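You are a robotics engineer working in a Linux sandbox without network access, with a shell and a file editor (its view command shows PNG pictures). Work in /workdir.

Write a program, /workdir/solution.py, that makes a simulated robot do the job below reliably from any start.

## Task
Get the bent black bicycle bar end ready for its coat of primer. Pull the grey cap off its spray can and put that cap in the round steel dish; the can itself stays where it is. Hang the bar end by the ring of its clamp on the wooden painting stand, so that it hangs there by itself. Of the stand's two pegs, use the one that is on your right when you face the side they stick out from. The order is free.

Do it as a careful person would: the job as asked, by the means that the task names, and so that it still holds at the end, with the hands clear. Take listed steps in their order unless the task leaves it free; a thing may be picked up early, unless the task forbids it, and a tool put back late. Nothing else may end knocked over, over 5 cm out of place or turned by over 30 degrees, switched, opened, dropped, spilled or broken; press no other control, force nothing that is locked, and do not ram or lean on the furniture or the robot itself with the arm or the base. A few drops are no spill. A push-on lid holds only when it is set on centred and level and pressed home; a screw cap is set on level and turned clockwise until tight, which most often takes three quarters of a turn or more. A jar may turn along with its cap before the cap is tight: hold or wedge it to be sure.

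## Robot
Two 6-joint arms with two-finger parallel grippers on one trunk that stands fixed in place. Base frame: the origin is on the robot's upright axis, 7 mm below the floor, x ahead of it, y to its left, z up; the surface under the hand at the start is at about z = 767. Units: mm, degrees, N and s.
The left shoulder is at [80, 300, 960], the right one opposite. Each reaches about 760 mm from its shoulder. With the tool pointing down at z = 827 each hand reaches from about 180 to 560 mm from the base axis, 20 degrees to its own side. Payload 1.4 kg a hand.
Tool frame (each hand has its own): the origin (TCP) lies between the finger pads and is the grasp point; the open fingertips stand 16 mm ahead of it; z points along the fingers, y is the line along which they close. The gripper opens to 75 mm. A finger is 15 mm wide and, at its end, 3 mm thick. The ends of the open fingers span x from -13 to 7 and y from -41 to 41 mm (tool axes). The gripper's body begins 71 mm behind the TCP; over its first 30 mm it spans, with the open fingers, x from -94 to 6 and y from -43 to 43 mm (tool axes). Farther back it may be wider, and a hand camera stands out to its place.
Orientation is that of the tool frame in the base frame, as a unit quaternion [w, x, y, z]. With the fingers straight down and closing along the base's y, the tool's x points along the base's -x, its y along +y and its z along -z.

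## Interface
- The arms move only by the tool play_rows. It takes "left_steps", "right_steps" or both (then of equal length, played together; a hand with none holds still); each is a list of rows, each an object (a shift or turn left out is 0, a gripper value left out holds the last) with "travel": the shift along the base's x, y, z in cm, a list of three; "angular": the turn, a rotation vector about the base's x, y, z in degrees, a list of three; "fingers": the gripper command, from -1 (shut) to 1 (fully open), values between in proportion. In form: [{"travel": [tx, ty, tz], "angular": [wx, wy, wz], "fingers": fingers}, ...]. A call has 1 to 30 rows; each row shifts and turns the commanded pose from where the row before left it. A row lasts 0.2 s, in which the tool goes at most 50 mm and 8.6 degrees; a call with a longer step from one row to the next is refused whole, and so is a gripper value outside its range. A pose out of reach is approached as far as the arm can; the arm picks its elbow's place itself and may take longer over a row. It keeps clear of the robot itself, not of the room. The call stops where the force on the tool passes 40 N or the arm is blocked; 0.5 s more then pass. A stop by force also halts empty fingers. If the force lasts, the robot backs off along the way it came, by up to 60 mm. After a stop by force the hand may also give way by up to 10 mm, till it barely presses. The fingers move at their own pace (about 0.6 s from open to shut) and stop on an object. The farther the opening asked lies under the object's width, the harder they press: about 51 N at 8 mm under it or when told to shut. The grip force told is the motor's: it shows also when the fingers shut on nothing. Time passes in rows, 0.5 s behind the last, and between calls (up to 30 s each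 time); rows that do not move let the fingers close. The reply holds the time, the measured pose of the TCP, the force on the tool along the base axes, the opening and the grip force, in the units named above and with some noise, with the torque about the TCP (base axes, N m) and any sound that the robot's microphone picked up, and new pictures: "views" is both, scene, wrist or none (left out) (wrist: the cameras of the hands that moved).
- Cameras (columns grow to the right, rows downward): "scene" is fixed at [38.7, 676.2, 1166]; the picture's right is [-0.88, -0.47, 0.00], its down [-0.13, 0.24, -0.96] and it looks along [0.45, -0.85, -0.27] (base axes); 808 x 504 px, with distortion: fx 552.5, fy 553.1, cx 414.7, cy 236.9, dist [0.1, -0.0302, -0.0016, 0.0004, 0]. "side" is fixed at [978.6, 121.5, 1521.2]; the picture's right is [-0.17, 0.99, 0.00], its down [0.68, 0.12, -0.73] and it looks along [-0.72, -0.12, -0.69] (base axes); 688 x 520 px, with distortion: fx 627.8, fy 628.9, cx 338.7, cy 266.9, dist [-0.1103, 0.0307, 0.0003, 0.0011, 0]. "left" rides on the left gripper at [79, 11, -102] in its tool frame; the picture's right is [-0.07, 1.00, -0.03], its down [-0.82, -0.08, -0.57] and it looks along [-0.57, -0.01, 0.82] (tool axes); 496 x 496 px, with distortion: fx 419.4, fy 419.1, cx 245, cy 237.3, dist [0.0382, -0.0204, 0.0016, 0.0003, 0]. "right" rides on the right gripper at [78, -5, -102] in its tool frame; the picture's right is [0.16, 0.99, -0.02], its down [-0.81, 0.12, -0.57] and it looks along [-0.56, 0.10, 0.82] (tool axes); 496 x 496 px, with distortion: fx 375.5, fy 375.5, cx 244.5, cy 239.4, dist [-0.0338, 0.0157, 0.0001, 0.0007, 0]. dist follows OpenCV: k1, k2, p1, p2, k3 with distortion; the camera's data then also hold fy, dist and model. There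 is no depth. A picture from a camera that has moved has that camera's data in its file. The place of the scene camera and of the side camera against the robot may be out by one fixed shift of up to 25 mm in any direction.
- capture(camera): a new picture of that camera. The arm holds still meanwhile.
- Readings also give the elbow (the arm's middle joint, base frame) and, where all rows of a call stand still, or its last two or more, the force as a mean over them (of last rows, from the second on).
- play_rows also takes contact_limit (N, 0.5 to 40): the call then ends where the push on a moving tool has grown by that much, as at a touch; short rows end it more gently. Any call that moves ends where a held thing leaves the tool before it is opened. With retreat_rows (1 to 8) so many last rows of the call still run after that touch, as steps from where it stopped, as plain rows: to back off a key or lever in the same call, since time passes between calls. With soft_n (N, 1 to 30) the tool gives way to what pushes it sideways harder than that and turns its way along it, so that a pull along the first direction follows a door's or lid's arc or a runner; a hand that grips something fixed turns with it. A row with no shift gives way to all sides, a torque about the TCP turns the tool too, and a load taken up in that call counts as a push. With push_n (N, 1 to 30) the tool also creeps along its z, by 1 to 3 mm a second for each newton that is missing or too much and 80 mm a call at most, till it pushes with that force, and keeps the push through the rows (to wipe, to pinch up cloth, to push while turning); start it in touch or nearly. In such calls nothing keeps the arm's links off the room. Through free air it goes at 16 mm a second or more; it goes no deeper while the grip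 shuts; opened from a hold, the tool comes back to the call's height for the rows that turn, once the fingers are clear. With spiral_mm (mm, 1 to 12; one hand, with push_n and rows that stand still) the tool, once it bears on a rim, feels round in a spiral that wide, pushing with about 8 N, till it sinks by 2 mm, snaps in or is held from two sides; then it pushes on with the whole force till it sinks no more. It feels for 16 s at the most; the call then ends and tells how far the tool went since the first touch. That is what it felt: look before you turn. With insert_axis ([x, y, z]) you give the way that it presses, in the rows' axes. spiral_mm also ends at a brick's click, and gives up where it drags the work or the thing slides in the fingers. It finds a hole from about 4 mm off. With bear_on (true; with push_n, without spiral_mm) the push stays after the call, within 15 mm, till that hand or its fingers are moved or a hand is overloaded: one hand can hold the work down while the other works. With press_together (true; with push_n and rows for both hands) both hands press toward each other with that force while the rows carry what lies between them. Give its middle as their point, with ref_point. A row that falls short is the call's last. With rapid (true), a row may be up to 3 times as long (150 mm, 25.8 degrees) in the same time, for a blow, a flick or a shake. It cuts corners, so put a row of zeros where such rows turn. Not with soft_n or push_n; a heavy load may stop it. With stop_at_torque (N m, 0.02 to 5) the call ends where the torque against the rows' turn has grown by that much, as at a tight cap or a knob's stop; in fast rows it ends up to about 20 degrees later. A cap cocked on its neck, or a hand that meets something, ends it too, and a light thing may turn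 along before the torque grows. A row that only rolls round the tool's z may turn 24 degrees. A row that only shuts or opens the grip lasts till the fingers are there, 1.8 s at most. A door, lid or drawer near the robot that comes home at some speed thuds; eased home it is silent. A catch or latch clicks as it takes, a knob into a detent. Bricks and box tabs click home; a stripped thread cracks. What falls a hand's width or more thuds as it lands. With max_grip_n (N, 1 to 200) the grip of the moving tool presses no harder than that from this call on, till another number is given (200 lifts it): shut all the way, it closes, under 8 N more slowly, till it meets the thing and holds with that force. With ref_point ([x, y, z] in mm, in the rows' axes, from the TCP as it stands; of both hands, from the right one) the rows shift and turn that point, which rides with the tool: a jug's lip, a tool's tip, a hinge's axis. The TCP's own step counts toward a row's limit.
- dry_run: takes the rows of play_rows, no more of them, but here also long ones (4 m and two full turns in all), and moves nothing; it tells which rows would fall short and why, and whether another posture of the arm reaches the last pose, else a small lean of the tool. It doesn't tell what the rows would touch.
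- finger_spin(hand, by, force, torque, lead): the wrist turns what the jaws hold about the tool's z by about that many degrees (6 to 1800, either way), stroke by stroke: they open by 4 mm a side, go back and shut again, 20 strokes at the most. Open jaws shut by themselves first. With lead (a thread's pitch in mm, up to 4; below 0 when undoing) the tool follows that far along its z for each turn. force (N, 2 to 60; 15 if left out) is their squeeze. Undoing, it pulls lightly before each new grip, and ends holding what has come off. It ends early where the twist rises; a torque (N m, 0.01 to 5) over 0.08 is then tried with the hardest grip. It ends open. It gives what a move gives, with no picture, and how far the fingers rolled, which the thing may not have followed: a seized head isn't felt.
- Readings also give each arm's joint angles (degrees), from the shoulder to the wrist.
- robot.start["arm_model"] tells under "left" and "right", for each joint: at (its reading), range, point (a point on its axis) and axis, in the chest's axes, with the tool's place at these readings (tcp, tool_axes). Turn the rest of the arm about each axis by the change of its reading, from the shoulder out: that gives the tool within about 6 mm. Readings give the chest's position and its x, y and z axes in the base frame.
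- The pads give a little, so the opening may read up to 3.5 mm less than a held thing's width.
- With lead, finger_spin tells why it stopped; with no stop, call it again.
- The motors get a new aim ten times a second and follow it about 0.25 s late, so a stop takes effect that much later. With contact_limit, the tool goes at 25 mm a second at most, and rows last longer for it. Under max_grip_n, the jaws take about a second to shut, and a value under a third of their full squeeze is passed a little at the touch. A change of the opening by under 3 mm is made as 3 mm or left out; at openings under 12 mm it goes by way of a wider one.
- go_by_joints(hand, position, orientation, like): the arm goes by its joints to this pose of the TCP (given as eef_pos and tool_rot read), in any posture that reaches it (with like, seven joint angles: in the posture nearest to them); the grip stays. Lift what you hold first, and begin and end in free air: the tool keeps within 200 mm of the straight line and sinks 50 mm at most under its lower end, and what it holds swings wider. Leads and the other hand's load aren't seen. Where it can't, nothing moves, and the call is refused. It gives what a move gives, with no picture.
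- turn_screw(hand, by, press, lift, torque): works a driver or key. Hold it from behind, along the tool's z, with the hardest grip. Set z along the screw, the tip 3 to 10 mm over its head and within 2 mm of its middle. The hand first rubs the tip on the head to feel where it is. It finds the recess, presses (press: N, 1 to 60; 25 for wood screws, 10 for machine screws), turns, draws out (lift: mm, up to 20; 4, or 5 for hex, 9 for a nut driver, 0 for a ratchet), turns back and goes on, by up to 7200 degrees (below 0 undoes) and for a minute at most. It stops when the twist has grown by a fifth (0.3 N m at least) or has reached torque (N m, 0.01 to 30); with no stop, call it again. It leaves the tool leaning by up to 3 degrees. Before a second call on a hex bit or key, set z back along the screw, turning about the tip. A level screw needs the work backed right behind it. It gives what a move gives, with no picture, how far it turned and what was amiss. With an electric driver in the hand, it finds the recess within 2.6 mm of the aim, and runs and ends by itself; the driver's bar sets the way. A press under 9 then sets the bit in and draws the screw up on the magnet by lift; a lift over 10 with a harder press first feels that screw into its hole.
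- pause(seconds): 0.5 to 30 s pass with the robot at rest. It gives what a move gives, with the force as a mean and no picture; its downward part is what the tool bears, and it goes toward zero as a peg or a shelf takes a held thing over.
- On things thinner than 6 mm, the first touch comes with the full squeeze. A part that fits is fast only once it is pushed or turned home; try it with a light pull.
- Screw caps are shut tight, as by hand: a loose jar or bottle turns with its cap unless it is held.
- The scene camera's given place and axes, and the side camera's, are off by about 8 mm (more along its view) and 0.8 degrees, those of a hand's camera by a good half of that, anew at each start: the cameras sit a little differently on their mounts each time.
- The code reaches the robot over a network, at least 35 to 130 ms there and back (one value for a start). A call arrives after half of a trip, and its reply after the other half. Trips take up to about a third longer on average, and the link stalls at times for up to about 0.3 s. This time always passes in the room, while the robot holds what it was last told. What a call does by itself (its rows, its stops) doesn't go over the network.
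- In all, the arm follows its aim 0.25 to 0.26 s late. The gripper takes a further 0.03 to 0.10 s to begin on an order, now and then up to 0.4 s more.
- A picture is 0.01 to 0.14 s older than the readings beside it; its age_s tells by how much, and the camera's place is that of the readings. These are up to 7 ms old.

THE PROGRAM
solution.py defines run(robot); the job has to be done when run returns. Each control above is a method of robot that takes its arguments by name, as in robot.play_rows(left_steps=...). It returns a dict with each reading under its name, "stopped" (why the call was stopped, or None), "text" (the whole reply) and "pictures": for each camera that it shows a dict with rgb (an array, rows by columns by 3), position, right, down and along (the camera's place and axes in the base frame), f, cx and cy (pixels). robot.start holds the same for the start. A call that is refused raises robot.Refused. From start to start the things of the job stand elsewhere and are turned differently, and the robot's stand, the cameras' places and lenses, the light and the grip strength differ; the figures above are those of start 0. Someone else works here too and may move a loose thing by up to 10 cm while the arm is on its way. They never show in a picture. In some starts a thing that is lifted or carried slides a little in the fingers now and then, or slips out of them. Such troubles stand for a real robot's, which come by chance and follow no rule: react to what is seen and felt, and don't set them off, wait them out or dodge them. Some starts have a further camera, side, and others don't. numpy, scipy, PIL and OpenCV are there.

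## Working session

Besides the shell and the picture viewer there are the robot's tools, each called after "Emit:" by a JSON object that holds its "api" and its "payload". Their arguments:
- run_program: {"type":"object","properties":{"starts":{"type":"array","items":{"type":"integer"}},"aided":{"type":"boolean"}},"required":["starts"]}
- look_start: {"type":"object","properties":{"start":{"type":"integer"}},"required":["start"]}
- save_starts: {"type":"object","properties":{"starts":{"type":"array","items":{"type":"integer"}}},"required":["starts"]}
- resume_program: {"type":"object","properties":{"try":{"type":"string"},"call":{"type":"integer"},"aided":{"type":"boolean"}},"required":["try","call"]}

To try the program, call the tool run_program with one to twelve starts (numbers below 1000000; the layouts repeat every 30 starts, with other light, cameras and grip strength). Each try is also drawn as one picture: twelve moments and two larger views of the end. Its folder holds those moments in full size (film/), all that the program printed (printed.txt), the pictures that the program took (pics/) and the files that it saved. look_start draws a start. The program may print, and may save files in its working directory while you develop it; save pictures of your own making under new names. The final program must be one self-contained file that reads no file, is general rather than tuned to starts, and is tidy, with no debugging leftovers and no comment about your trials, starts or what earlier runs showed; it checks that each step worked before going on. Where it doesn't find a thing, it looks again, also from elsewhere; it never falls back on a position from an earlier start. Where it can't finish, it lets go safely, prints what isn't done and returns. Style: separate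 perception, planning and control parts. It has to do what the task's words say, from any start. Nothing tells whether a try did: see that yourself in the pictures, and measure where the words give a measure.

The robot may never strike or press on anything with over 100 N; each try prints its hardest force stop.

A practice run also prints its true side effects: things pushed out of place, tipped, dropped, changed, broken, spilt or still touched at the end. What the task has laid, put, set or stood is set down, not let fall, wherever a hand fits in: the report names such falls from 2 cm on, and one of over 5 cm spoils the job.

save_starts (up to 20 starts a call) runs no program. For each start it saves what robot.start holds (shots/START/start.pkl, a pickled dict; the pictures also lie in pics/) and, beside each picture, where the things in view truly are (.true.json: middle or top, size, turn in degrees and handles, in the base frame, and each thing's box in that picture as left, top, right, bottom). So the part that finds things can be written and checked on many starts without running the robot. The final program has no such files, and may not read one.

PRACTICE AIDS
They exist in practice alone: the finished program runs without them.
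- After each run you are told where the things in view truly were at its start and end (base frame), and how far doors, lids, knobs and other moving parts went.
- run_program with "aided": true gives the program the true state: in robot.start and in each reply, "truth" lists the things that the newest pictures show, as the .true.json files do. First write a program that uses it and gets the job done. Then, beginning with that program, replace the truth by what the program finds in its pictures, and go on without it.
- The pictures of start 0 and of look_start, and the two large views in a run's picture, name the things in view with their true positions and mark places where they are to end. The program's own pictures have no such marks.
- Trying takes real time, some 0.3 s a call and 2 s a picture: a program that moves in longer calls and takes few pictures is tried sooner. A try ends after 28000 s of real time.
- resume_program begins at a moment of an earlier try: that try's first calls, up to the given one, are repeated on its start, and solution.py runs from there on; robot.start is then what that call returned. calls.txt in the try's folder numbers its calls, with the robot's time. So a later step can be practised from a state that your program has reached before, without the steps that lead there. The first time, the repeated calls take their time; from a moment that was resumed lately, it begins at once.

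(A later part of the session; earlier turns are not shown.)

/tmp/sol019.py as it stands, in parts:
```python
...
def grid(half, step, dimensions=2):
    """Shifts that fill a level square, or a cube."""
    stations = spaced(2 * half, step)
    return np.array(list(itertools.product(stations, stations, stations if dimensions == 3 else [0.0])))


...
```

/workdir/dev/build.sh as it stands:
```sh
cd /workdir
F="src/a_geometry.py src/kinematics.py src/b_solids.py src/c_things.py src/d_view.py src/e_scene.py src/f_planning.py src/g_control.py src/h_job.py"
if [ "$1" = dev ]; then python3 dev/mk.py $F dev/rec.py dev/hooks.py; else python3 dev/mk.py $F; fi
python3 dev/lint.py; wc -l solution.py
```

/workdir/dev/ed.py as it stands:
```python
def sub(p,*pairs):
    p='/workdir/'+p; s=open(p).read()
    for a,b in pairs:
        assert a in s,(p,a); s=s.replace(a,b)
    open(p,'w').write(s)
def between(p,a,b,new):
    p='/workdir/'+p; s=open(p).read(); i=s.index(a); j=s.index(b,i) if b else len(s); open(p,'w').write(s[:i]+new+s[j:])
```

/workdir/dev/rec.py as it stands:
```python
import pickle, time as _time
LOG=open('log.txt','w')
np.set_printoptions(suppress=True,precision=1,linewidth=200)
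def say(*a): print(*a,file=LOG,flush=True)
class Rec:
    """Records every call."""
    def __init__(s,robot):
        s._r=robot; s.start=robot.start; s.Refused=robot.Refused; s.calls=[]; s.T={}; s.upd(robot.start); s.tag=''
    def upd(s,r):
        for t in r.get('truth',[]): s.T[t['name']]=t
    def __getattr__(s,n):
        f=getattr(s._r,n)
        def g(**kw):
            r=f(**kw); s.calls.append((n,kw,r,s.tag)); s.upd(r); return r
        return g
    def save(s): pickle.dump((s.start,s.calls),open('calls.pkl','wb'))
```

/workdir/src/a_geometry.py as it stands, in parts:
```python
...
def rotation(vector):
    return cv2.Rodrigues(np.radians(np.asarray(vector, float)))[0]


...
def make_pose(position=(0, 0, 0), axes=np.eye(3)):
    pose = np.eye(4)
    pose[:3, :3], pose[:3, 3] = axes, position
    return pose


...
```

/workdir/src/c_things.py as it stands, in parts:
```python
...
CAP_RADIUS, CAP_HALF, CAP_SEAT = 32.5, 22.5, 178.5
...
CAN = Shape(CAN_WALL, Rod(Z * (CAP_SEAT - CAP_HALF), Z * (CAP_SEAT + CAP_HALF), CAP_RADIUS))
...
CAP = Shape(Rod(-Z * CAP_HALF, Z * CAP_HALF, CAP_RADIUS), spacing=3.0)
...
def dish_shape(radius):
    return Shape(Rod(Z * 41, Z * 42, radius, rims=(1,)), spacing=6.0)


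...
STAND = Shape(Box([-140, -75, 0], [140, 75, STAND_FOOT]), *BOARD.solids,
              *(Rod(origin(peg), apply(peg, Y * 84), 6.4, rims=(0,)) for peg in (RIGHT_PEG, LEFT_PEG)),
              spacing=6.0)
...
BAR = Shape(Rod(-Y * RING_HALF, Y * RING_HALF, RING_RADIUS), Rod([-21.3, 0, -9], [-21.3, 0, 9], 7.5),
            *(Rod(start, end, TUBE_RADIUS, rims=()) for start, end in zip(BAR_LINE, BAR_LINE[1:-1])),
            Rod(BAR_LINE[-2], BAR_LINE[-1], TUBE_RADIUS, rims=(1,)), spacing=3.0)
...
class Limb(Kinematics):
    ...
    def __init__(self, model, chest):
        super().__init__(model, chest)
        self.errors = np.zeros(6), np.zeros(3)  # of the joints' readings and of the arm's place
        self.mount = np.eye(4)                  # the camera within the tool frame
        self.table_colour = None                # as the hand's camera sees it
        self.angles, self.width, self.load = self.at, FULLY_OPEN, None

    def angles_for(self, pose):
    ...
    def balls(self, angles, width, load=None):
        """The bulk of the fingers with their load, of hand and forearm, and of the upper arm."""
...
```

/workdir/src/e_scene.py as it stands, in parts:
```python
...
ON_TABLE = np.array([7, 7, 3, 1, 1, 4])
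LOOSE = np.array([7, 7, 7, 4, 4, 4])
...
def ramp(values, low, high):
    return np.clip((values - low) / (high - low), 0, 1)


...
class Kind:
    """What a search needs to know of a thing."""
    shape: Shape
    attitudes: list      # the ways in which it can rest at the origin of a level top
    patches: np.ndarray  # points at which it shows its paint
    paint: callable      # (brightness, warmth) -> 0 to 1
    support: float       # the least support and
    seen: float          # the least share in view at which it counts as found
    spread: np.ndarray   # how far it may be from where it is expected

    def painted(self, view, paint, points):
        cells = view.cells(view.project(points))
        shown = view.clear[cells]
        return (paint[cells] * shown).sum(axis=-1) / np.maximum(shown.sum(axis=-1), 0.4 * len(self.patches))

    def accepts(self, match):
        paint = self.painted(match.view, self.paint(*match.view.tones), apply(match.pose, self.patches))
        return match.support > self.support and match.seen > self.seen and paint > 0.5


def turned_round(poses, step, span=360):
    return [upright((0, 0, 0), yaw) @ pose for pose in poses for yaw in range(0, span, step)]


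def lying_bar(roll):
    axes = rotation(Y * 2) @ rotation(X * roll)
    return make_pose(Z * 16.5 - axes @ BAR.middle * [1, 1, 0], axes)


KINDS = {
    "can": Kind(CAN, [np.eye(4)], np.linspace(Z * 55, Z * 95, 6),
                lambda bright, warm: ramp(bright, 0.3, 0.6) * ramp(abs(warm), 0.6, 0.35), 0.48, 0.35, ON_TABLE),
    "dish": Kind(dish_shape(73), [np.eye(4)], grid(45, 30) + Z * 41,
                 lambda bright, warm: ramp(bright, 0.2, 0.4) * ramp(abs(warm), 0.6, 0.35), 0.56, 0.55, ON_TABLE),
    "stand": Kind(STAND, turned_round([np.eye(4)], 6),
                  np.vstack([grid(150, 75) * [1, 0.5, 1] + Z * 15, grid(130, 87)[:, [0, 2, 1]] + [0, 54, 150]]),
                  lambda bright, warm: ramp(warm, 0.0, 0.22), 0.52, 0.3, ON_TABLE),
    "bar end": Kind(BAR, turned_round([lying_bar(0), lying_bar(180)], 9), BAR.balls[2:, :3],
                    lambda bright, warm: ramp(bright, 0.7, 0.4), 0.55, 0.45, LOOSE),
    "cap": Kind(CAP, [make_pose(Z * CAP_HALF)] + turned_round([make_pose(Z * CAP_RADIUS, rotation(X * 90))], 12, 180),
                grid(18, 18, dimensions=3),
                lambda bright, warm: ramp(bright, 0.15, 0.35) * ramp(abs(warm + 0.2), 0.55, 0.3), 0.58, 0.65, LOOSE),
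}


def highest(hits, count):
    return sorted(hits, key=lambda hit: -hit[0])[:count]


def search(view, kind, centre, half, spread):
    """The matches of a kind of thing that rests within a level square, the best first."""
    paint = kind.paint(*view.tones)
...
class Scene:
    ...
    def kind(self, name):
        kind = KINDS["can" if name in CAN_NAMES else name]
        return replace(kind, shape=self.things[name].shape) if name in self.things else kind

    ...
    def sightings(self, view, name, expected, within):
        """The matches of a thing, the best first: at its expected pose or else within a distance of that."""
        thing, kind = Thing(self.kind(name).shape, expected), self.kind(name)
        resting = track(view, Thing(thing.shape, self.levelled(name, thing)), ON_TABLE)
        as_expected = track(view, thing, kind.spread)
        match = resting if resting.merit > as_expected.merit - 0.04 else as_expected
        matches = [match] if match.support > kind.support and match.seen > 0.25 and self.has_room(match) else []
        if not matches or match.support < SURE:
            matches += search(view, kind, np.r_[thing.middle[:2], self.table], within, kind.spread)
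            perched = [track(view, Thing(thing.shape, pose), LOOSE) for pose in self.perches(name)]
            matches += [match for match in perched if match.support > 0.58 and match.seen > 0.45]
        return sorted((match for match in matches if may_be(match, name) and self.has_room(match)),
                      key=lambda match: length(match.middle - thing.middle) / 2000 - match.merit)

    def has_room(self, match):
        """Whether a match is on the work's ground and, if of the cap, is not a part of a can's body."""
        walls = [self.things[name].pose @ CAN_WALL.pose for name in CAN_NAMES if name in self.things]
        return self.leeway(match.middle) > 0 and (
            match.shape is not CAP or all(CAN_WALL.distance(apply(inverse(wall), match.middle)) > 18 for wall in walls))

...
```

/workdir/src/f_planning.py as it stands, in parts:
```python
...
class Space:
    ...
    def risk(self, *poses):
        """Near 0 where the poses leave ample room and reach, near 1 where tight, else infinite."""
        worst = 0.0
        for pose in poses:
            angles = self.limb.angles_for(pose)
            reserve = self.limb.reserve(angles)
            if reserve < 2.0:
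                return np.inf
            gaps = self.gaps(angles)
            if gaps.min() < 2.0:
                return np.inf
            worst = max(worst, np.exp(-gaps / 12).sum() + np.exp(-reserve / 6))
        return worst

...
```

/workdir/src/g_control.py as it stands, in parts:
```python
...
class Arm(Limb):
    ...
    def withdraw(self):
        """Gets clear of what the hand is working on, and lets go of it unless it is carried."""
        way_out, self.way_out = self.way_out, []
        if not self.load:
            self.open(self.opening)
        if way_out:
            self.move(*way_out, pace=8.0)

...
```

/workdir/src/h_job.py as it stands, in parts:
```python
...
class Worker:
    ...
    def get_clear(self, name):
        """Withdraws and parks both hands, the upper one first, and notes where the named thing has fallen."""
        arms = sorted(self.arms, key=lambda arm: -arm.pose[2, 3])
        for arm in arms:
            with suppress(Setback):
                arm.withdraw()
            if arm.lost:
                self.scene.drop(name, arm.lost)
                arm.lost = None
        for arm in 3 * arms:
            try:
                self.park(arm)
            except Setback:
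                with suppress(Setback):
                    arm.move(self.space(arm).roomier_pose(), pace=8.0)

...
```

View /tmp/s.png

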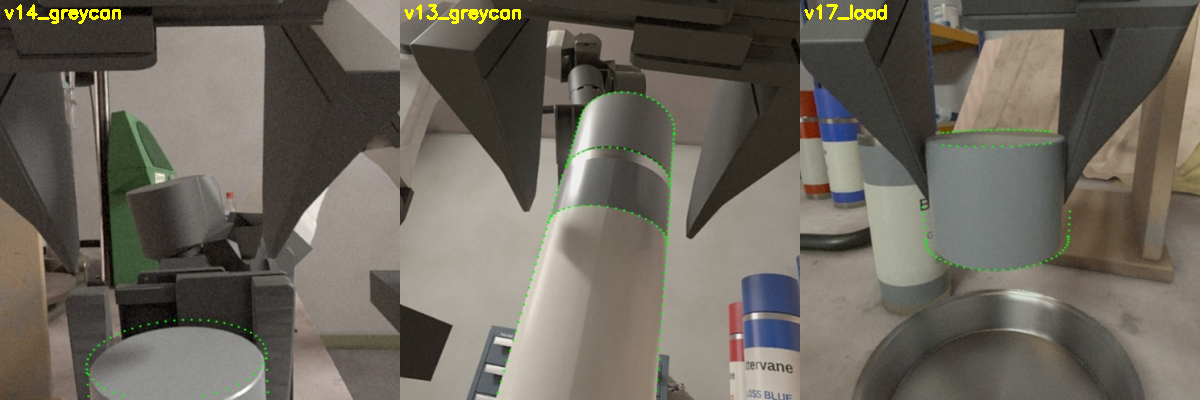

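```bash
cd /workdir/dev && python3 - <<'EOF'
from ed import *
sub('src/e_scene.py',('''        matches = [match] if match.support > kind.support and match.seen > 0.25 and self.has_room(match) else []
''','''        matches = [match] if match.support > kind.support and match.seen > kind.glimpse and self.has_room(match) else []
'''),
('''    spread: np.ndarray   # how far it may be from where it is expected
''','''    glimpse: float       # the share that is enough where it is expected
    spread: np.ndarray   # how far it may be from there
'''))
between('src/e_scene.py','KINDS = {','def highest','''KINDS = {
    "can": Kind(CAN, [np.eye(4)], np.linspace(Z * 55, Z * 95, 6),
                lambda bright, warm: ramp(bright, 0.3, 0.6) * ramp(abs(warm), 0.6, 0.35),
                support=0.48, seen=0.35, glimpse=0.12, spread=ON_TABLE),
    "dish": Kind(dish_shape(73), [np.eye(4)], grid(45, 30) + Z * 41,
                 lambda bright, warm: ramp(bright, 0.2, 0.4) * ramp(abs(warm), 0.6, 0.35),
                 support=0.56, seen=0.55, glimpse=0.25, spread=ON_TABLE),
    "stand": Kind(STAND, turned_round([np.eye(4)], 6),
                  np.vstack([grid(150, 75) * [1, 0.5, 1] + Z * 15, grid(130, 87)[:, [0, 2, 1]] + [0, 54, 150]]),
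                  lambda bright, warm: ramp(warm, 0.0, 0.22),
                  support=0.52, seen=0.3, glimpse=0.25, spread=ON_TABLE),
    "bar end": Kind(BAR, turned_round([lying_bar(0), lying_bar(180)], 9), BAR.balls[2:, :3],
                    lambda bright, warm: ramp(bright, 0.7, 0.4),
                    support=0.55, seen=0.45, glimpse=0.25, spread=LOOSE),
    "cap": Kind(CAP, [make_pose(Z * CAP_HALF)] + turned_round([make_pose(Z * CAP_RADIUS, rotation(X * 90))], 12, 180),
                grid(18, 18, dimensions=3),
                lambda bright, warm: ramp(bright, 0.15, 0.35) * ramp(abs(warm + 0.2), 0.55, 0.3),
                support=0.58, seen=0.65, glimpse=0.25, spread=LOOSE),
}


''')
sub('src/c_things.py',('''        self.table_colour = None                # as the hand's camera sees it
''','''        self.table_colour = None                # as the hand's camera sees it
        self.mishaps = np.empty((0, 6))         # the postures in which something has gone wrong
'''))
sub('src/f_planning.py',('''        """Near 0 where the poses leave ample room and reach, near 1 where tight, else infinite."""''',
'''        """Near 0 where the poses leave ample room and reach, near 1 where tight, else infinite.
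        A posture in which things have gone wrong more than once counts as tight, too."""'''),
('''            worst = max(worst, np.exp(-gaps / 12).sum() + np.exp(-reserve / 6))
''','''            mishaps = (np.abs(self.limb.mishaps - angles).max(axis=1) < 8).sum()
            worst = max(worst, np.exp(-gaps / 12).sum() + np.exp(-reserve / 6) + 0.5 * max(mishaps - 1, 0))
'''))
sub('src/h_job.py',('''        for arm in arms:
            with suppress(Setback):
                arm.withdraw()
''','''        for arm in arms:
            arm.mishaps = np.vstack([arm.mishaps, arm.angles])
            with suppress(Setback):
                arm.withdraw()
'''))
EOF
cd ..; for n in "bar end" "dish" "stand" "cap"; do echo "$n"; grep -h "see . $n " runs/0{17,18,22,23,24}*/log.txt | grep -o "\(True\|False\) [0-9.]*/[0-9.]*" | tr '/' ' ' | awk '{print $3, $2,substr($1,1,1)}' | sort -n | head -16 | tr '\n' ';'; echo;  grep -h "see . $n " runs/0{17,18,22,23,24}*/log.txt | grep -o "\(True\|False\) [0-9.]*/[0-9.]*" | tr '/' ' ' | awk '{print $2, $3,substr($1,1,1)}' | sort -n | head -14 | tr '\n' ';'; echo; done
```

```text
bar end
0.41 0.87 T;0.44 0.77 T;0.47 0.82 T;0.48 0.83 T;0.51 0.78 T;0.53 0.75 T;0.53 0.77 T;0.53 0.80 T;0.54 0.69 T;0.54 0.83 T;0.55 0.68 T;0.55 0.72 T;0.55 0.73 T;0.55 0.79 T;0.55 0.80 T;0.56 0.69 T;
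0.13 0.97 F;0.15 0.97 F;0.65 0.75 T;0.66 0.98 T;0.67 0.67 T;0.67 0.73 T;0.67 0.82 T;0.67 1.00 T;0.67 1.00 T;0.67 1.00 T;0.68 0.55 T;0.68 0.58 T;0.68 0.74 T;0.68 0.91 T;
dish
0.14 0.47 F;0.21 0.17 F;0.28 0.67 T;0.28 0.86 T;0.32 0.91 T;0.33 0.77 T;0.33 0.91 T;0.34 0.77 T;0.34 0.84 T;0.34 0.85 T;0.34 0.85 T;0.35 0.83 T;0.35 0.88 T;0.35 0.92 T;0.36 0.82 T;0.36 0.83 T;
0.17 0.21 F;0.45 0.38 F;0.47 0.14 F;0.62 0.39 T;0.66 0.48 T;0.67 0.28 T;0.67 0.79 T;0.68 1.00 T;0.70 0.42 T;0.71 0.49 T;0.71 0.52 T;0.71 1.00 T;0.71 1.00 T;0.71 1.00 T;
stand
0.45 0.75 T;0.45 0.81 T;0.49 0.75 T;0.50 0.72 T;0.50 0.74 T;0.51 0.73 T;0.51 0.75 T;0.53 0.75 T;0.54 0.76 T;0.55 0.79 T;0.56 0.70 T;0.56 0.76 T;0.57 0.69 T;0.57 0.79 T;0.58 0.71 T;0.59 0.80 T;
0.61 0.63 T;0.68 0.68 T;0.69 0.57 T;0.70 0.56 T;0.70 0.61 T;0.70 0.62 T;0.70 0.63 T;0.70 0.64 T;0.70 0.66 T;0.71 0.58 T;0.71 0.62 T;0.71 0.63 T;0.71 0.67 T;0.71 0.67 T;
cap
0.56 0.76 T;0.56 0.81 T;0.56 0.81 T;0.56 0.84 T;0.56 0.84 T;0.56 0.84 T;0.56 0.86 T;0.56 0.86 T;0.56 0.87 T;0.56 0.88 T;0.58 0.87 T;0.58 0.87 T;0.58 0.89 T;0.58 0.89 T;0.59 0.77 T;0.59 0.79 T;
0.74 0.62 T;0.76 0.56 T;0.77 0.59 T;0.79 0.59 T;0.79 0.59 T;0.81 0.56 T;0.81 0.56 T;0.82 0.60 T;0.83 0.61 T;0.84 0.56 T;0.84 0.56 T;0.84 0.56 T;0.84 0.59 T;0.84 0.61 T;
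```

```bash
cd /workdir && sh dev/build.sh dev && cd dev && python3 replay.py ../runs/024_start188 CLOSE | head -8
```

```text
2323 solution.py
#40 CLOSE r 65.6 [394.9 205.1 893.1]
   settle l 1 [-0.2 -1.1  0.3]
#43 see l grey can True 0.84/0.21 [395.6 201.7 768.6] d [ 1.1 -4.5 -5.1] tilt 0.3 v14 
replay: differs at 43: play_rows play_rows
```

Emit:
{"api": "run_program", "payload": {"starts": [218,180,182,183,185,186,189,190,191,192]}}

```text
start 218: the program ran to its end; ended at 434 s after 153 calls; force stops 0; side effects: none; picture: runs/025_start218/film.png
truly, at the start (base frame, mm): grey primer spray can middle [398.0, 203.0, 857.0], turned -171.0 degrees; grey primer can cap middle [398.0, 203.0, 949.0], turned -171.0 degrees; steel parts dish middle [451.0, -131.0, 791.0], turned -172.0 degrees; right bar end middle [486.0, 324.0, 784.0], turned 177.0 degrees; right dowel top [646.0, 35.0, 1030.0], turned -153.0 degrees; pinch bolt middle [574.0, 291.0, 791.0], turned 177.0 degrees; bar of polishing compound middle [445.0, -392.0, 782.0], turned -88.0 degrees; hex key middle [348.0, -363.0, 772.0], turned -68.0 degrees; gloss blue spray can middle [550.0, 468.0, 857.0], turned -49.0 degrees; gloss blue can cap middle [550.0, 468.0, 949.0], turned -49.0 degrees; polishing mop middle [588.0, -276.0, 793.0], turned -128.0 degrees; sanding block middle [498.0, -531.0, 785.0], turned -60.0 degrees; blue rag middle [753.0, 348.0, 771.0], its own corners [[667.0, 411.0, 771.0], [690.0, 263.0, 771.0], [837.0, 286.0, 771.0], [816.0, 432.0, 771.0]], 100% lying open; gloss red spray can middle [551.0, 585.0, 857.0], turned -121.0 degrees; gloss red can cap middle [551.0, 585.0, 949.0], turned -121.0 degrees; painting stand middle [708.0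, 68.0, 915.0], turned -153.0 degrees
truly, at the end (base frame, mm): grey primer spray can middle [397.0, 203.0, 857.0], turned -171.0 degrees; grey primer can cap middle [459.0, -139.0, 806.0], turned -143.0 degrees; steel parts dish middle [451.0, -131.0, 791.0], turned -172.0 degrees; right bar end middle [638.0, 55.0, 950.0], turned 71.0 degrees; right dowel top [646.0, 35.0, 1030.0], turned -153.0 degrees; grey primer spray nozzle middle [397.0, 203.0, 955.0], slid to -0.0 (shut 0.0, open 3.0); hex key middle [348.0, -363.0, 772.0], turned -68.0 degrees; gloss blue can cap middle [550.0, 468.0, 949.0], turned -49.0 degrees; bar of polishing compound middle [445.0, -392.0, 782.0], turned -88.0 degrees; gloss blue spray can middle [550.0, 468.0, 857.0], turned -49.0 degrees; gloss red can cap middle [551.0, 585.0, 949.0], turned -121.0 degrees; sanding block middle [498.0, -531.0, 785.0], turned -60.0 degrees; gloss red spray can middle [551.0, 585.0, 857.0], turned -121.0 degrees; polishing mop middle [588.0, -276.0, 793.0], turned -128.0 degrees
truly, parts that move: table vice screw turns from -634 (shut) to 2336 (open) degrees: 0 at the start, 0 to 0 on the way, 0 at the end; grey primer spray nozzle slides from 0 (shut) to 3 (open) mm: -0 at the start, -0 to -0 on the way, -0 at the end; drill table slides from 0 (shut) to 200 (open) mm: -0 at the start, -0 to -0 on the way, -0 at the end
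The job is done.

start 180: the program ran to its end; ended at 428 s after 153 calls; force stops 0; side effects: none; picture: runs/025_start180/film.png
truly, at the start (base frame, mm): grey primer spray can middle [437.0, 99.0, 854.0], turned -104.0 degrees; grey primer can cap middle [437.0, 99.0, 946.0], turned -104.0 degrees; steel parts dish middle [421.0, -174.0, 787.0], turned 9.0 degrees; right bar end middle [453.0, 267.0, 781.0], turned -173.0 degrees; right dowel top [634.0, -23.0, 1027.0], turned -157.0 degrees; gloss blue spray can middle [529.0, 408.0, 854.0], turned -37.0 degrees; bar of polishing compound middle [448.0, -438.0, 779.0], turned -87.0 degrees; pinch bolt middle [546.0, 249.0, 787.0], turned -173.0 degrees; gloss blue can cap middle [529.0, 408.0, 946.0], turned -37.0 degrees; polishing mop middle [548.0, -245.0, 790.0], turned -62.0 degrees; hex key middle [358.0, -503.0, 769.0], turned -62.0 degrees; gloss red spray can middle [518.0, 528.0, 854.0], turned -95.0 degrees; gloss red can cap middle [518.0, 528.0, 946.0], turned -95.0 degrees; sanding block middle [421.0, -600.0, 782.0], turned -130.0 degrees; blue rag middle [726.0, 295.0, 768.0], its own corners [[639.0, 355.0, 768.0], [666.0, 208.0, 768.0], [813.0, 235.0, 768.0], [786.0, 381.0, 768.0]], 100% lying open; painting stand middle [699.0, 4.0, 912.0], turned -157.0 degrees
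truly, at the end (base frame, mm): grey primer spray can middle [437.0, 99.0, 854.0], turned -103.0 degrees; grey primer can cap middle [423.0, -175.0, 803.0], turned -67.0 degrees; steel parts dish middle [421.0, -174.0, 787.0], turned 9.0 degrees; right bar end middle [627.0, -1.0, 947.0], turned 83.0 degrees; right dowel top [634.0, -23.0, 1027.0], turned -157.0 degrees; gloss blue can cap middle [529.0, 408.0, 946.0], turned -37.0 degrees; gloss red can cap middle [518.0, 528.0, 946.0], turned -95.0 degrees; gloss blue spray can middle [529.0, 408.0, 854.0], turned -37.0 degrees; hex key middle [358.0, -503.0, 769.0], turned -62.0 degrees; bar of polishing compound middle [448.0, -438.0, 779.0], turned -87.0 degrees; grey primer spray nozzle middle [437.0, 99.0, 952.0], slid to -0.0 (shut 0.0, open 3.0); gloss red spray can middle [518.0, 528.0, 854.0], turned -95.0 degrees; sanding block middle [421.0, -600.0, 782.0], turned -130.0 degrees; polishing mop middle [548.0, -245.0, 790.0], turned -62.0 degrees
truly, parts that move: table vice screw turns from -634 (shut) to 2336 (open) degrees: 0 at the start, 0 to 0 on the way, 0 at the end; grey primer spray nozzle slides from 0 (shut) to 3 (open) mm: -0 at the start, -0 to -0 on the way, -0 at the end
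The job is done.

start 182: the program ran to its end; ended at 522 s after 188 calls; force stops 0; side effects: none; picture: runs/025_start182/film.png
truly, at the start (base frame, mm): grey primer spray can middle [489.0, -18.0, 839.0], turned -6.0 degrees; grey primer can cap middle [489.0, -18.0, 931.0], turned -6.0 degrees; steel parts dish middle [379.0, -242.0, 772.0], turned -54.0 degrees; right bar end middle [498.0, 202.0, 766.0], turned 176.0 degrees; right dowel top [647.0, -101.0, 1012.0], turned -159.0 degrees; polishing mop middle [508.0, -318.0, 775.0], turned -46.0 degrees; gloss blue spray can middle [583.0, 343.0, 839.0], turned -124.0 degrees; gloss blue can cap middle [583.0, 343.0, 931.0], turned -124.0 degrees; bar of polishing compound middle [361.0, -487.0, 764.0], turned -92.0 degrees; pinch bolt middle [586.0, 168.0, 773.0], turned 176.0 degrees; hex key middle [292.0, -487.0, 754.0], turned -96.0 degrees; gloss red spray can middle [596.0, 468.0, 839.0], turned -125.0 degrees; gloss red can cap middle [596.0, 468.0, 931.0], turned -125.0 degrees; painting stand middle [712.0, -76.0, 897.0], turned -159.0 degrees; blue rag middle [780.0, 207.0, 753.0], its own corners [[704.0, 281.0, 753.0], [706.0, 132.0, 753.0], [855.0, 134.0, 753.0], [854.0, 282.0, 753.0]], 100% lying open; table vice screw middle [788.0, -467.0, 943.0], turned to 0.0 degrees (shut -634.0, open 2336.0)
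truly, at the end (base frame, mm): grey primer spray can middle [490.0, -20.0, 839.0], turned -5.0 degrees; grey primer can cap middle [385.0, -240.0, 788.0], turned -30.0 degrees; steel parts dish middle [379.0, -242.0, 772.0], turned -54.0 degrees; right bar end middle [647.0, -96.0, 931.0], turned 67.0 degrees; right dowel top [647.0, -101.0, 1012.0], turned -159.0 degrees; gloss blue can cap middle [583.0, 343.0, 931.0], turned -124.0 degrees; bar of polishing compound middle [361.0, -487.0, 764.0], turned -92.0 degrees; hex key middle [292.0, -487.0, 754.0], turned -96.0 degrees; gloss red can cap middle [596.0, 468.0, 931.0], turned -125.0 degrees; gloss blue spray can middle [583.0, 343.0, 839.0], turned -124.0 degrees; polishing mop middle [508.0, -318.0, 775.0], turned -46.0 degrees; gloss red spray can middle [596.0, 468.0, 839.0], turned -125.0 degrees; sanding block middle [407.0, -620.0, 767.0], turned -58.0 degrees; grey primer spray nozzle middle [490.0, -20.0, 937.0], slid to -0.0 (shut 0.0, open 3.0); pinch bolt middle [653.0, -126.0, 1021.0], turned 67.0 degrees
truly, parts that move: table vice screw turns from -634 (shut) to 2336 (open) degrees: 0 at the start, 0 to 0 on the way, 0 at the end; grey primer spray nozzle slides from 0 (shut) to 3 (open) mm: -0 at the start, -0 to -0 on the way, -0 at the end; drill table slides from 0 (shut) to 200 (open) mm: -0 at the start, -0 to -0 on the way, -0 at the end
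The job is done.

start 183: the program ran to its end; ended at 406 s after 148 calls; force stops 0; side effects: none; picture: runs/025_start183/film.png
truly, at the start (base frame, mm): grey primer spray can middle [361.0, 70.0, 846.0], turned -7.0 degrees; grey primer can cap middle [361.0, 70.0, 937.0], turned -7.0 degrees; steel parts dish middle [462.0, -73.0, 778.0], turned -90.0 degrees; right bar end middle [536.0, 245.0, 773.0], turned 178.0 degrees; right dowel top [666.0, -78.0, 1019.0], turned -161.0 degrees; bar of polishing compound middle [383.0, -446.0, 771.0], turned -93.0 degrees; hex key middle [310.0, -470.0, 761.0], turned -116.0 degrees; gloss blue spray can middle [629.0, 358.0, 846.0], turned -38.0 degrees; gloss blue can cap middle [629.0, 358.0, 937.0], turned -38.0 degrees; pinch bolt middle [624.0, 213.0, 779.0], turned 178.0 degrees; polishing mop middle [642.0, -305.0, 781.0], turned -152.0 degrees; gloss red spray can middle [639.0, 475.0, 846.0], turned -132.0 degrees; gloss red can cap middle [639.0, 475.0, 937.0], turned -132.0 degrees; sanding block middle [388.0, -598.0, 773.0], turned -97.0 degrees; painting stand middle [732.0, -56.0, 903.0], turned -161.0 degrees; blue rag middle [814.0, 221.0, 759.0], its own corners [[740.0, 297.0, 759.0], [738.0, 148.0, 759.0], [887.0, 146.0, 759.0], [889.0, 294.0, 759.0]], 100% lying open
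truly, at the end (base frame, mm): grey primer spray can middle [361.0, 71.0, 846.0], turned -6.0 degrees; grey primer can cap middle [471.0, -70.0, 794.0], turned -74.0 degrees; steel parts dish middle [462.0, -73.0, 778.0], turned -90.0 degrees; right bar end middle [662.0, -57.0, 939.0], turned 60.0 degrees; right dowel top [666.0, -78.0, 1019.0], turned -161.0 degrees; bar of polishing compound middle [383.0, -446.0, 771.0], turned -93.0 degrees; hex key middle [310.0, -470.0, 761.0], turned -116.0 degrees; grey primer spray nozzle middle [361.0, 71.0, 943.0], slid to -0.0 (shut 0.0, open 3.0); gloss blue can cap middle [629.0, 358.0, 937.0], turned -38.0 degrees; sanding block middle [388.0, -598.0, 773.0], turned -97.0 degrees; gloss red can cap middle [639.0, 475.0, 937.0], turned -132.0 degrees; gloss blue spray can middle [629.0, 358.0, 846.0], turned -38.0 degrees; gloss red spray can middle [639.0, 475.0, 846.0], turned -132.0 degrees
truly, parts that move: table vice screw turns from -634 (shut) to 2336 (open) degrees: 0 at the start, 0 to 0 on the way, 0 at the end; grey primer spray nozzle slides from 0 (shut) to 3 (open) mm: -0 at the start, -0 to -0 on the way, -0 at the end; table vice jaw slides from -7 (shut) to 26 (open) mm: 0 at the start, 0 to 0 on the way, 0 at the end; drill table slides from 0 (shut) to 200 (open) mm: -0 at the start, -0 to -0 on the way, -0 at the end
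The job is done.

start 185: the program ran to its end; ended at 444 s after 160 calls; force stops 0; side effects: none; picture: runs/025_start185/film.png
truly, at the start (base frame, mm): grey primer spray can middle [444.0, 136.0, 840.0], turned -24.0 degrees; grey primer can cap middle [444.0, 136.0, 932.0], turned -24.0 degrees; steel parts dish middle [313.0, -183.0, 775.0], turned 127.0 degrees; right bar end middle [451.0, 271.0, 767.0], turned -174.0 degrees; right dowel top [611.0, -2.0, 1013.0], turned -154.0 degrees; bar of polishing compound middle [408.0, -418.0, 765.0], turned -89.0 degrees; hex key middle [337.0, -380.0, 755.0], turned -134.0 degrees; gloss blue spray can middle [520.0, 414.0, 840.0], turned -78.0 degrees; gloss blue can cap middle [520.0, 414.0, 932.0], turned -78.0 degrees; pinch bolt middle [543.0, 253.0, 774.0], turned -174.0 degrees; polishing mop middle [613.0, -217.0, 776.0], turned -138.0 degrees; gloss red spray can middle [525.0, 541.0, 840.0], turned -84.0 degrees; gloss red can cap middle [525.0, 541.0, 932.0], turned -84.0 degrees; sanding block middle [360.0, -595.0, 768.0], turned -75.0 degrees; blue rag middle [722.0, 311.0, 754.0], its own corners [[637.0, 376.0, 754.0], [657.0, 228.0, 754.0], [805.0, 248.0, 754.0], [786.0, 394.0, 754.0]], 100% lying open; painting stand middle [674.0, 29.0, 898.0], turned -154.0 degrees
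truly, at the end (base frame, mm): grey primer spray can middle [445.0, 136.0, 840.0], turned -25.0 degrees; grey primer can cap middle [316.0, -190.0, 790.0], turned -4.0 degrees; steel parts dish middle [313.0, -183.0, 775.0], turned 127.0 degrees; right bar end middle [611.0, 1.0, 932.0], turned 74.0 degrees; right dowel top [611.0, -2.0, 1013.0], turned -154.0 degrees; gloss blue can cap middle [520.0, 414.0, 932.0], turned -78.0 degrees; hex key middle [337.0, -380.0, 755.0], turned -134.0 degrees; grey primer spray nozzle middle [445.0, 136.0, 938.0], slid to -0.0 (shut 0.0, open 3.0); gloss red can cap middle [525.0, 541.0, 932.0], turned -84.0 degrees; bar of polishing compound middle [408.0, -418.0, 765.0], turned -89.0 degrees; gloss blue spray can middle [520.0, 414.0, 840.0], turned -78.0 degrees; sanding block middle [360.0, -595.0, 768.0], turned -75.0 degrees; gloss red spray can middle [525.0, 541.0, 840.0], turned -84.0 degrees
truly, parts that move: table vice screw turns from -634 (shut) to 2336 (open) degrees: 0 at the start, 0 to 0 on the way, 0 at the end; grey primer spray nozzle slides from 0 (shut) to 3 (open) mm: -0 at the start, -0 to -0 on the way, -0 at the end
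The job is done.

start 186: the program ran to its end; ended at 510 s after 182 calls; force stops 0; side effects: none; picture: runs/025_start186/film.png
truly, at the start (base frame, mm): grey primer spray can middle [459.0, -89.0, 838.0], turned 139.0 degrees; grey primer can cap middle [459.0, -89.0, 929.0], turned 139.0 degrees; steel parts dish middle [409.0, -343.0, 772.0], turned -47.0 degrees; right bar end middle [481.0, 180.0, 764.0], turned -178.0 degrees; right dowel top [647.0, -105.0, 1010.0], turned -159.0 degrees; gloss blue can cap middle [539.0, 327.0, 929.0], turned -144.0 degrees; gloss blue spray can middle [539.0, 327.0, 838.0], turned -144.0 degrees; gloss red can cap middle [537.0, 439.0, 929.0], turned -77.0 degrees; gloss red spray can middle [537.0, 439.0, 838.0], turned -77.0 degrees; polishing mop middle [568.0, -344.0, 773.0], turned -58.0 degrees; bar of polishing compound middle [445.0, -524.0, 763.0], turned -81.0 degrees; pinch bolt middle [571.0, 155.0, 771.0], turned -178.0 degrees; hex key middle [375.0, -572.0, 753.0], turned 95.0 degrees; painting stand middle [712.0, -80.0, 895.0], turned -159.0 degrees; blue rag middle [752.0, 221.0, 751.0], its own corners [[666.0, 283.0, 751.0], [689.0, 136.0, 751.0], [837.0, 159.0, 751.0], [814.0, 305.0, 751.0]], 100% lying open; sanding block middle [427.0, -706.0, 765.0], turned -114.0 degrees
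truly, at the end (base frame, mm): grey primer spray can middle [459.0, -89.0, 838.0], turned 139.0 degrees; grey primer can cap middle [408.0, -345.0, 787.0], turned 102.0 degrees; steel parts dish middle [409.0, -343.0, 772.0], turned -47.0 degrees; right bar end middle [642.0, -88.0, 930.0], turned 64.0 degrees; right dowel top [647.0, -105.0, 1010.0], turned -159.0 degrees; gloss blue can cap middle [539.0, 327.0, 929.0], turned -144.0 degrees; gloss red can cap middle [537.0, 439.0, 929.0], turned -77.0 degrees; gloss blue spray can middle [539.0, 327.0, 838.0], turned -144.0 degrees; gloss red spray can middle [537.0, 439.0, 838.0], turned -77.0 degrees; grey primer spray nozzle middle [459.0, -89.0, 935.0], slid to -0.0 (shut 0.0, open 3.0); hex key middle [375.0, -572.0, 753.0], turned 95.0 degrees; bar of polishing compound middle [445.0, -524.0, 763.0], turned -81.0 degrees; polishing mop middle [568.0, -344.0, 773.0], turned -58.0 degrees; pinch bolt middle [648.0, -117.0, 1020.0], turned 64.0 degrees
truly, parts that move: grey primer spray nozzle slides from 0 (shut) to 3 (open) mm: -0 at the start, -0 to -0 on the way, -0 at the end; table vice screw turns from -634 (shut) to 2336 (open) degrees: 0 at the start, 0 to 0 on the way, 0 at the end; table vice jaw slides from -7 (shut) to 26 (open) mm: 0 at the start, 0 to 0 on the way, 0 at the end
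The job is done.

start 189: the program ran to its end; ended at 446 s after 155 calls; force stops 0; side effects: none; picture: runs/025_start189/film.png
truly, at the start (base frame, mm): grey primer spray can middle [470.0, 148.0, 849.0], turned 165.0 degrees; grey primer can cap middle [470.0, 148.0, 941.0], turned 165.0 degrees; steel parts dish middle [419.0, -203.0, 783.0], turned -154.0 degrees; right bar end middle [529.0, 244.0, 776.0], turned -176.0 degrees; right dowel top [695.0, -40.0, 1022.0], turned -159.0 degrees; bar of polishing compound middle [507.0, -456.0, 774.0], turned -82.0 degrees; hex key middle [396.0, -471.0, 764.0], turned -112.0 degrees; gloss blue spray can middle [604.0, 398.0, 849.0], turned -143.0 degrees; gloss blue can cap middle [604.0, 398.0, 941.0], turned -143.0 degrees; pinch bolt middle [621.0, 223.0, 783.0], turned -176.0 degrees; gloss red spray can middle [575.0, 509.0, 849.0], turned -49.0 degrees; gloss red can cap middle [575.0, 509.0, 941.0], turned -49.0 degrees; polishing mop middle [693.0, -259.0, 785.0], turned -63.0 degrees; blue rag middle [796.0, 285.0, 763.0], its own corners [[710.0, 347.0, 763.0], [735.0, 199.0, 763.0], [882.0, 224.0, 763.0], [858.0, 370.0, 763.0]], 100% lying open
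truly, at the end (base frame, mm): grey primer spray can middle [471.0, 148.0, 849.0], turned 165.0 degrees; grey primer can cap middle [425.0, -204.0, 798.0], turned 131.0 degrees; steel parts dish middle [419.0, -203.0, 783.0], turned -154.0 degrees; right bar end middle [685.0, -10.0, 943.0], turned 85.0 degrees; right dowel top [695.0, -40.0, 1022.0], turned -159.0 degrees; grey primer spray nozzle middle [471.0, 148.0, 947.0], slid to -0.0 (shut 0.0, open 3.0); hex key middle [396.0, -471.0, 764.0], turned -112.0 degrees; gloss blue can cap middle [604.0, 398.0, 941.0], turned -143.0 degrees; gloss red can cap middle [575.0, 509.0, 941.0], turned -49.0 degrees; bar of polishing compound middle [507.0, -456.0, 774.0], turned -82.0 degrees; gloss blue spray can middle [604.0, 398.0, 849.0], turned -143.0 degrees; gloss red spray can middle [575.0, 509.0, 849.0], turned -49.0 degrees
truly, parts that move: table vice screw turns from -634 (shut) to 2336 (open) degrees: 0 at the start, 0 to 0 on the way, 0 at the end; grey primer spray nozzle slides from 0 (shut) to 3 (open) mm: -0 at the start, -0 to -0 on the way, -0 at the end
The job is done.

start 190: the program ran to its end; ended at 494 s after 168 calls; force stops 0; side effects: none; picture: runs/025_start190/film.png
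truly, at the start (base frame, mm): grey primer spray can middle [415.0, -66.0, 842.0], turned 157.0 degrees; grey primer can cap middle [415.0, -66.0, 934.0], turned 157.0 degrees; steel parts dish middle [338.0, -256.0, 777.0], turned -78.0 degrees; right bar end middle [484.0, 177.0, 769.0], turned 170.0 degrees; right dowel top [621.0, -135.0, 1015.0], turned -159.0 degrees; polishing mop middle [481.0, -373.0, 778.0], turned -142.0 degrees; gloss blue spray can middle [577.0, 308.0, 842.0], turned -121.0 degrees; gloss blue can cap middle [577.0, 308.0, 934.0], turned -121.0 degrees; gloss red spray can middle [587.0, 423.0, 842.0], turned -56.0 degrees; gloss red can cap middle [587.0, 423.0, 934.0], turned -56.0 degrees; bar of polishing compound middle [350.0, -514.0, 767.0], turned -95.0 degrees; hex key middle [268.0, -471.0, 757.0], turned -130.0 degrees; pinch bolt middle [568.0, 133.0, 775.0], turned 170.0 degrees; painting stand middle [686.0, -110.0, 900.0], turned -159.0 degrees; sanding block middle [297.0, -677.0, 770.0], turned -133.0 degrees; blue rag middle [768.0, 164.0, 756.0], its own corners [[692.0, 238.0, 756.0], [694.0, 89.0, 756.0], [843.0, 91.0, 756.0], [842.0, 239.0, 756.0]], 100% lying open
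truly, at the end (base frame, mm): grey primer spray can middle [415.0, -66.0, 842.0], turned 158.0 degrees; grey primer can cap middle [344.0, -253.0, 792.0], turned 163.0 degrees; steel parts dish middle [338.0, -256.0, 777.0], turned -78.0 degrees; right bar end middle [615.0, -116.0, 935.0], turned 86.0 degrees; right dowel top [621.0, -135.0, 1015.0], turned -159.0 degrees; hex key middle [268.0, -471.0, 757.0], turned -130.0 degrees; gloss blue can cap middle [577.0, 308.0, 934.0], turned -121.0 degrees; gloss red can cap middle [587.0, 423.0, 934.0], turned -56.0 degrees; bar of polishing compound middle [350.0, -514.0, 767.0], turned -95.0 degrees; grey primer spray nozzle middle [415.0, -66.0, 940.0], slid to -0.0 (shut 0.0, open 3.0); polishing mop middle [481.0, -373.0, 778.0], turned -142.0 degrees; gloss blue spray can middle [577.0, 308.0, 842.0], turned -121.0 degrees; gloss red spray can middle [587.0, 423.0, 842.0], turned -56.0 degrees; pinch bolt middle [622.0, -145.0, 1025.0], turned 86.0 degrees; sanding block middle [297.0, -677.0, 770.0], turned -133.0 degrees
truly, parts that move: table vice screw turns from -634 (shut) to 2336 (open) degrees: 0 at the start, 0 to 0 on the way, 0 at the end; grey primer spray nozzle slides from 0 (shut) to 3 (open) mm: -0 at the start, -0 to -0 on the way, -0 at the end; table vice jaw slides from -7 (shut) to 26 (open) mm: 0 at the start, 0 to 0 on the way, 0 at the end
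The job is done.

start 191: the program ran to its end; ended at 522 s after 184 calls; force stops 0; side effects: none; picture: runs/025_start191/film.png
truly, at the start (base frame, mm): grey primer spray can middle [391.0, -39.0, 851.0], turned 134.0 degrees; grey primer can cap middle [391.0, -39.0, 942.0], turned 134.0 degrees; steel parts dish middle [388.0, -205.0, 783.0], turned -1.0 degrees; right bar end middle [454.0, 318.0, 778.0], turned -174.0 degrees; right dowel top [630.0, 24.0, 1024.0], turned -155.0 degrees; bar of polishing compound middle [459.0, -394.0, 776.0], turned -84.0 degrees; hex key middle [376.0, -389.0, 766.0], turned -75.0 degrees; pinch bolt middle [546.0, 299.0, 784.0], turned -174.0 degrees; gloss blue spray can middle [536.0, 472.0, 851.0], turned -137.0 degrees; gloss blue can cap middle [536.0, 472.0, 942.0], turned -137.0 degrees; sanding block middle [433.0, -532.0, 778.0], turned -124.0 degrees; polishing mop middle [606.0, -149.0, 787.0], turned -103.0 degrees; gloss red spray can middle [516.0, 565.0, 851.0], turned -44.0 degrees; gloss red can cap middle [516.0, 565.0, 942.0], turned -44.0 degrees; blue rag middle [734.0, 359.0, 764.0], its own corners [[646.0, 419.0, 764.0], [674.0, 272.0, 764.0], [821.0, 301.0, 764.0], [793.0, 446.0, 764.0]], 100% lying open; masking tape middle [443.0, -692.0, 775.0], turned -105.0 degrees
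truly, at the end (base frame, mm): grey primer spray can middle [391.0, -39.0, 851.0], turned 134.0 degrees; grey primer can cap middle [385.0, -204.0, 799.0], turned 63.0 degrees; steel parts dish middle [389.0, -205.0, 783.0], turned -1.0 degrees; right bar end middle [623.0, 45.0, 944.0], turned 86.0 degrees; right dowel top [630.0, 24.0, 1024.0], turned -155.0 degrees; gloss blue can cap middle [536.0, 472.0, 942.0], turned -137.0 degrees; hex key middle [376.0, -389.0, 766.0], turned -75.0 degrees; gloss red can cap middle [516.0, 565.0, 942.0], turned -44.0 degrees; bar of polishing compound middle [459.0, -394.0, 776.0], turned -84.0 degrees; gloss blue spray can middle [536.0, 472.0, 851.0], turned -137.0 degrees; sanding block middle [433.0, -532.0, 778.0], turned -124.0 degrees; gloss red spray can middle [516.0, 565.0, 851.0], turned -44.0 degrees
truly, parts that move: grey primer spray nozzle slides from 0 (shut) to 3 (open) mm: -0 at the start, -0 to -0 on the way, -0 at the end; table vice screw turns from -634 (shut) to 2336 (open) degrees: 0 at the start, 0 to 0 on the way, 0 at the end; table vice jaw slides from -7 (shut) to 26 (open) mm: 0 at the start, 0 to 0 on the way, 0 at the end; drill table slides from 0 (shut) to 200 (open) mm: -0 at the start, -0 to -0 on the way, -0 at the end
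The job is done.

start 192: the program ran to its end; ended at 426 s after 157 calls; force stops 0; side effects: none; picture: runs/025_start192/film.png
truly, at the start (base frame, mm): grey primer spray can middle [463.0, -75.0, 853.0], turned -167.0 degrees; grey primer can cap middle [463.0, -75.0, 944.0], turned -167.0 degrees; steel parts dish middle [456.0, -228.0, 785.0], turned 162.0 degrees; right bar end middle [538.0, 207.0, 780.0], turned -174.0 degrees; right dowel top [734.0, -58.0, 1026.0], turned -159.0 degrees; hex key middle [452.0, -482.0, 768.0], turned -76.0 degrees; gloss blue spray can middle [623.0, 367.0, 853.0], turned -35.0 degrees; gloss blue can cap middle [623.0, 367.0, 944.0], turned -35.0 degrees; bar of polishing compound middle [536.0, -507.0, 778.0], turned -83.0 degrees; gloss red spray can middle [596.0, 482.0, 853.0], turned -121.0 degrees; pinch bolt middle [631.0, 189.0, 786.0], turned -174.0 degrees; gloss red can cap middle [596.0, 482.0, 944.0], turned -121.0 degrees; polishing mop middle [706.0, -285.0, 789.0], turned -119.0 degrees; sanding block middle [612.0, -640.0, 781.0], turned -102.0 degrees; blue rag middle [822.0, 250.0, 766.0], its own corners [[734.0, 309.0, 766.0], [763.0, 163.0, 766.0], [909.0, 192.0, 766.0], [881.0, 337.0, 766.0]], 100% lying open
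truly, at the end (base frame, mm): grey primer spray can middle [463.0, -75.0, 853.0], turned -167.0 degrees; grey primer can cap middle [461.0, -229.0, 801.0], turned 115.0 degrees; steel parts dish middle [456.0, -228.0, 785.0], turned 162.0 degrees; right bar end middle [728.0, -37.0, 946.0], turned 83.0 degrees; right dowel top [734.0, -58.0, 1026.0], turned -159.0 degrees; gloss red can cap middle [596.0, 482.0, 944.0], turned -121.0 degrees; hex key middle [452.0, -482.0, 768.0], turned -76.0 degrees; gloss blue can cap middle [623.0, 367.0, 944.0], turned -35.0 degrees; grey primer spray nozzle middle [463.0, -75.0, 951.0], slid to -0.0 (shut 0.0, open 3.0); gloss red spray can middle [596.0, 482.0, 853.0], turned -121.0 degrees; gloss blue spray can middle [623.0, 367.0, 853.0], turned -35.0 degrees; bar of polishing compound middle [536.0, -507.0, 778.0], turned -83.0 degrees
truly, parts that move: grey primer spray nozzle slides from 0 (shut) to 3 (open) mm: -0 at the start, -0 to -0 on the way, -0 at the end; table vice screw turns from -634 (shut) to 2336 (open) degrees: 0 at the start, 0 to 0 on the way, 0 at the end
The job is done.
```

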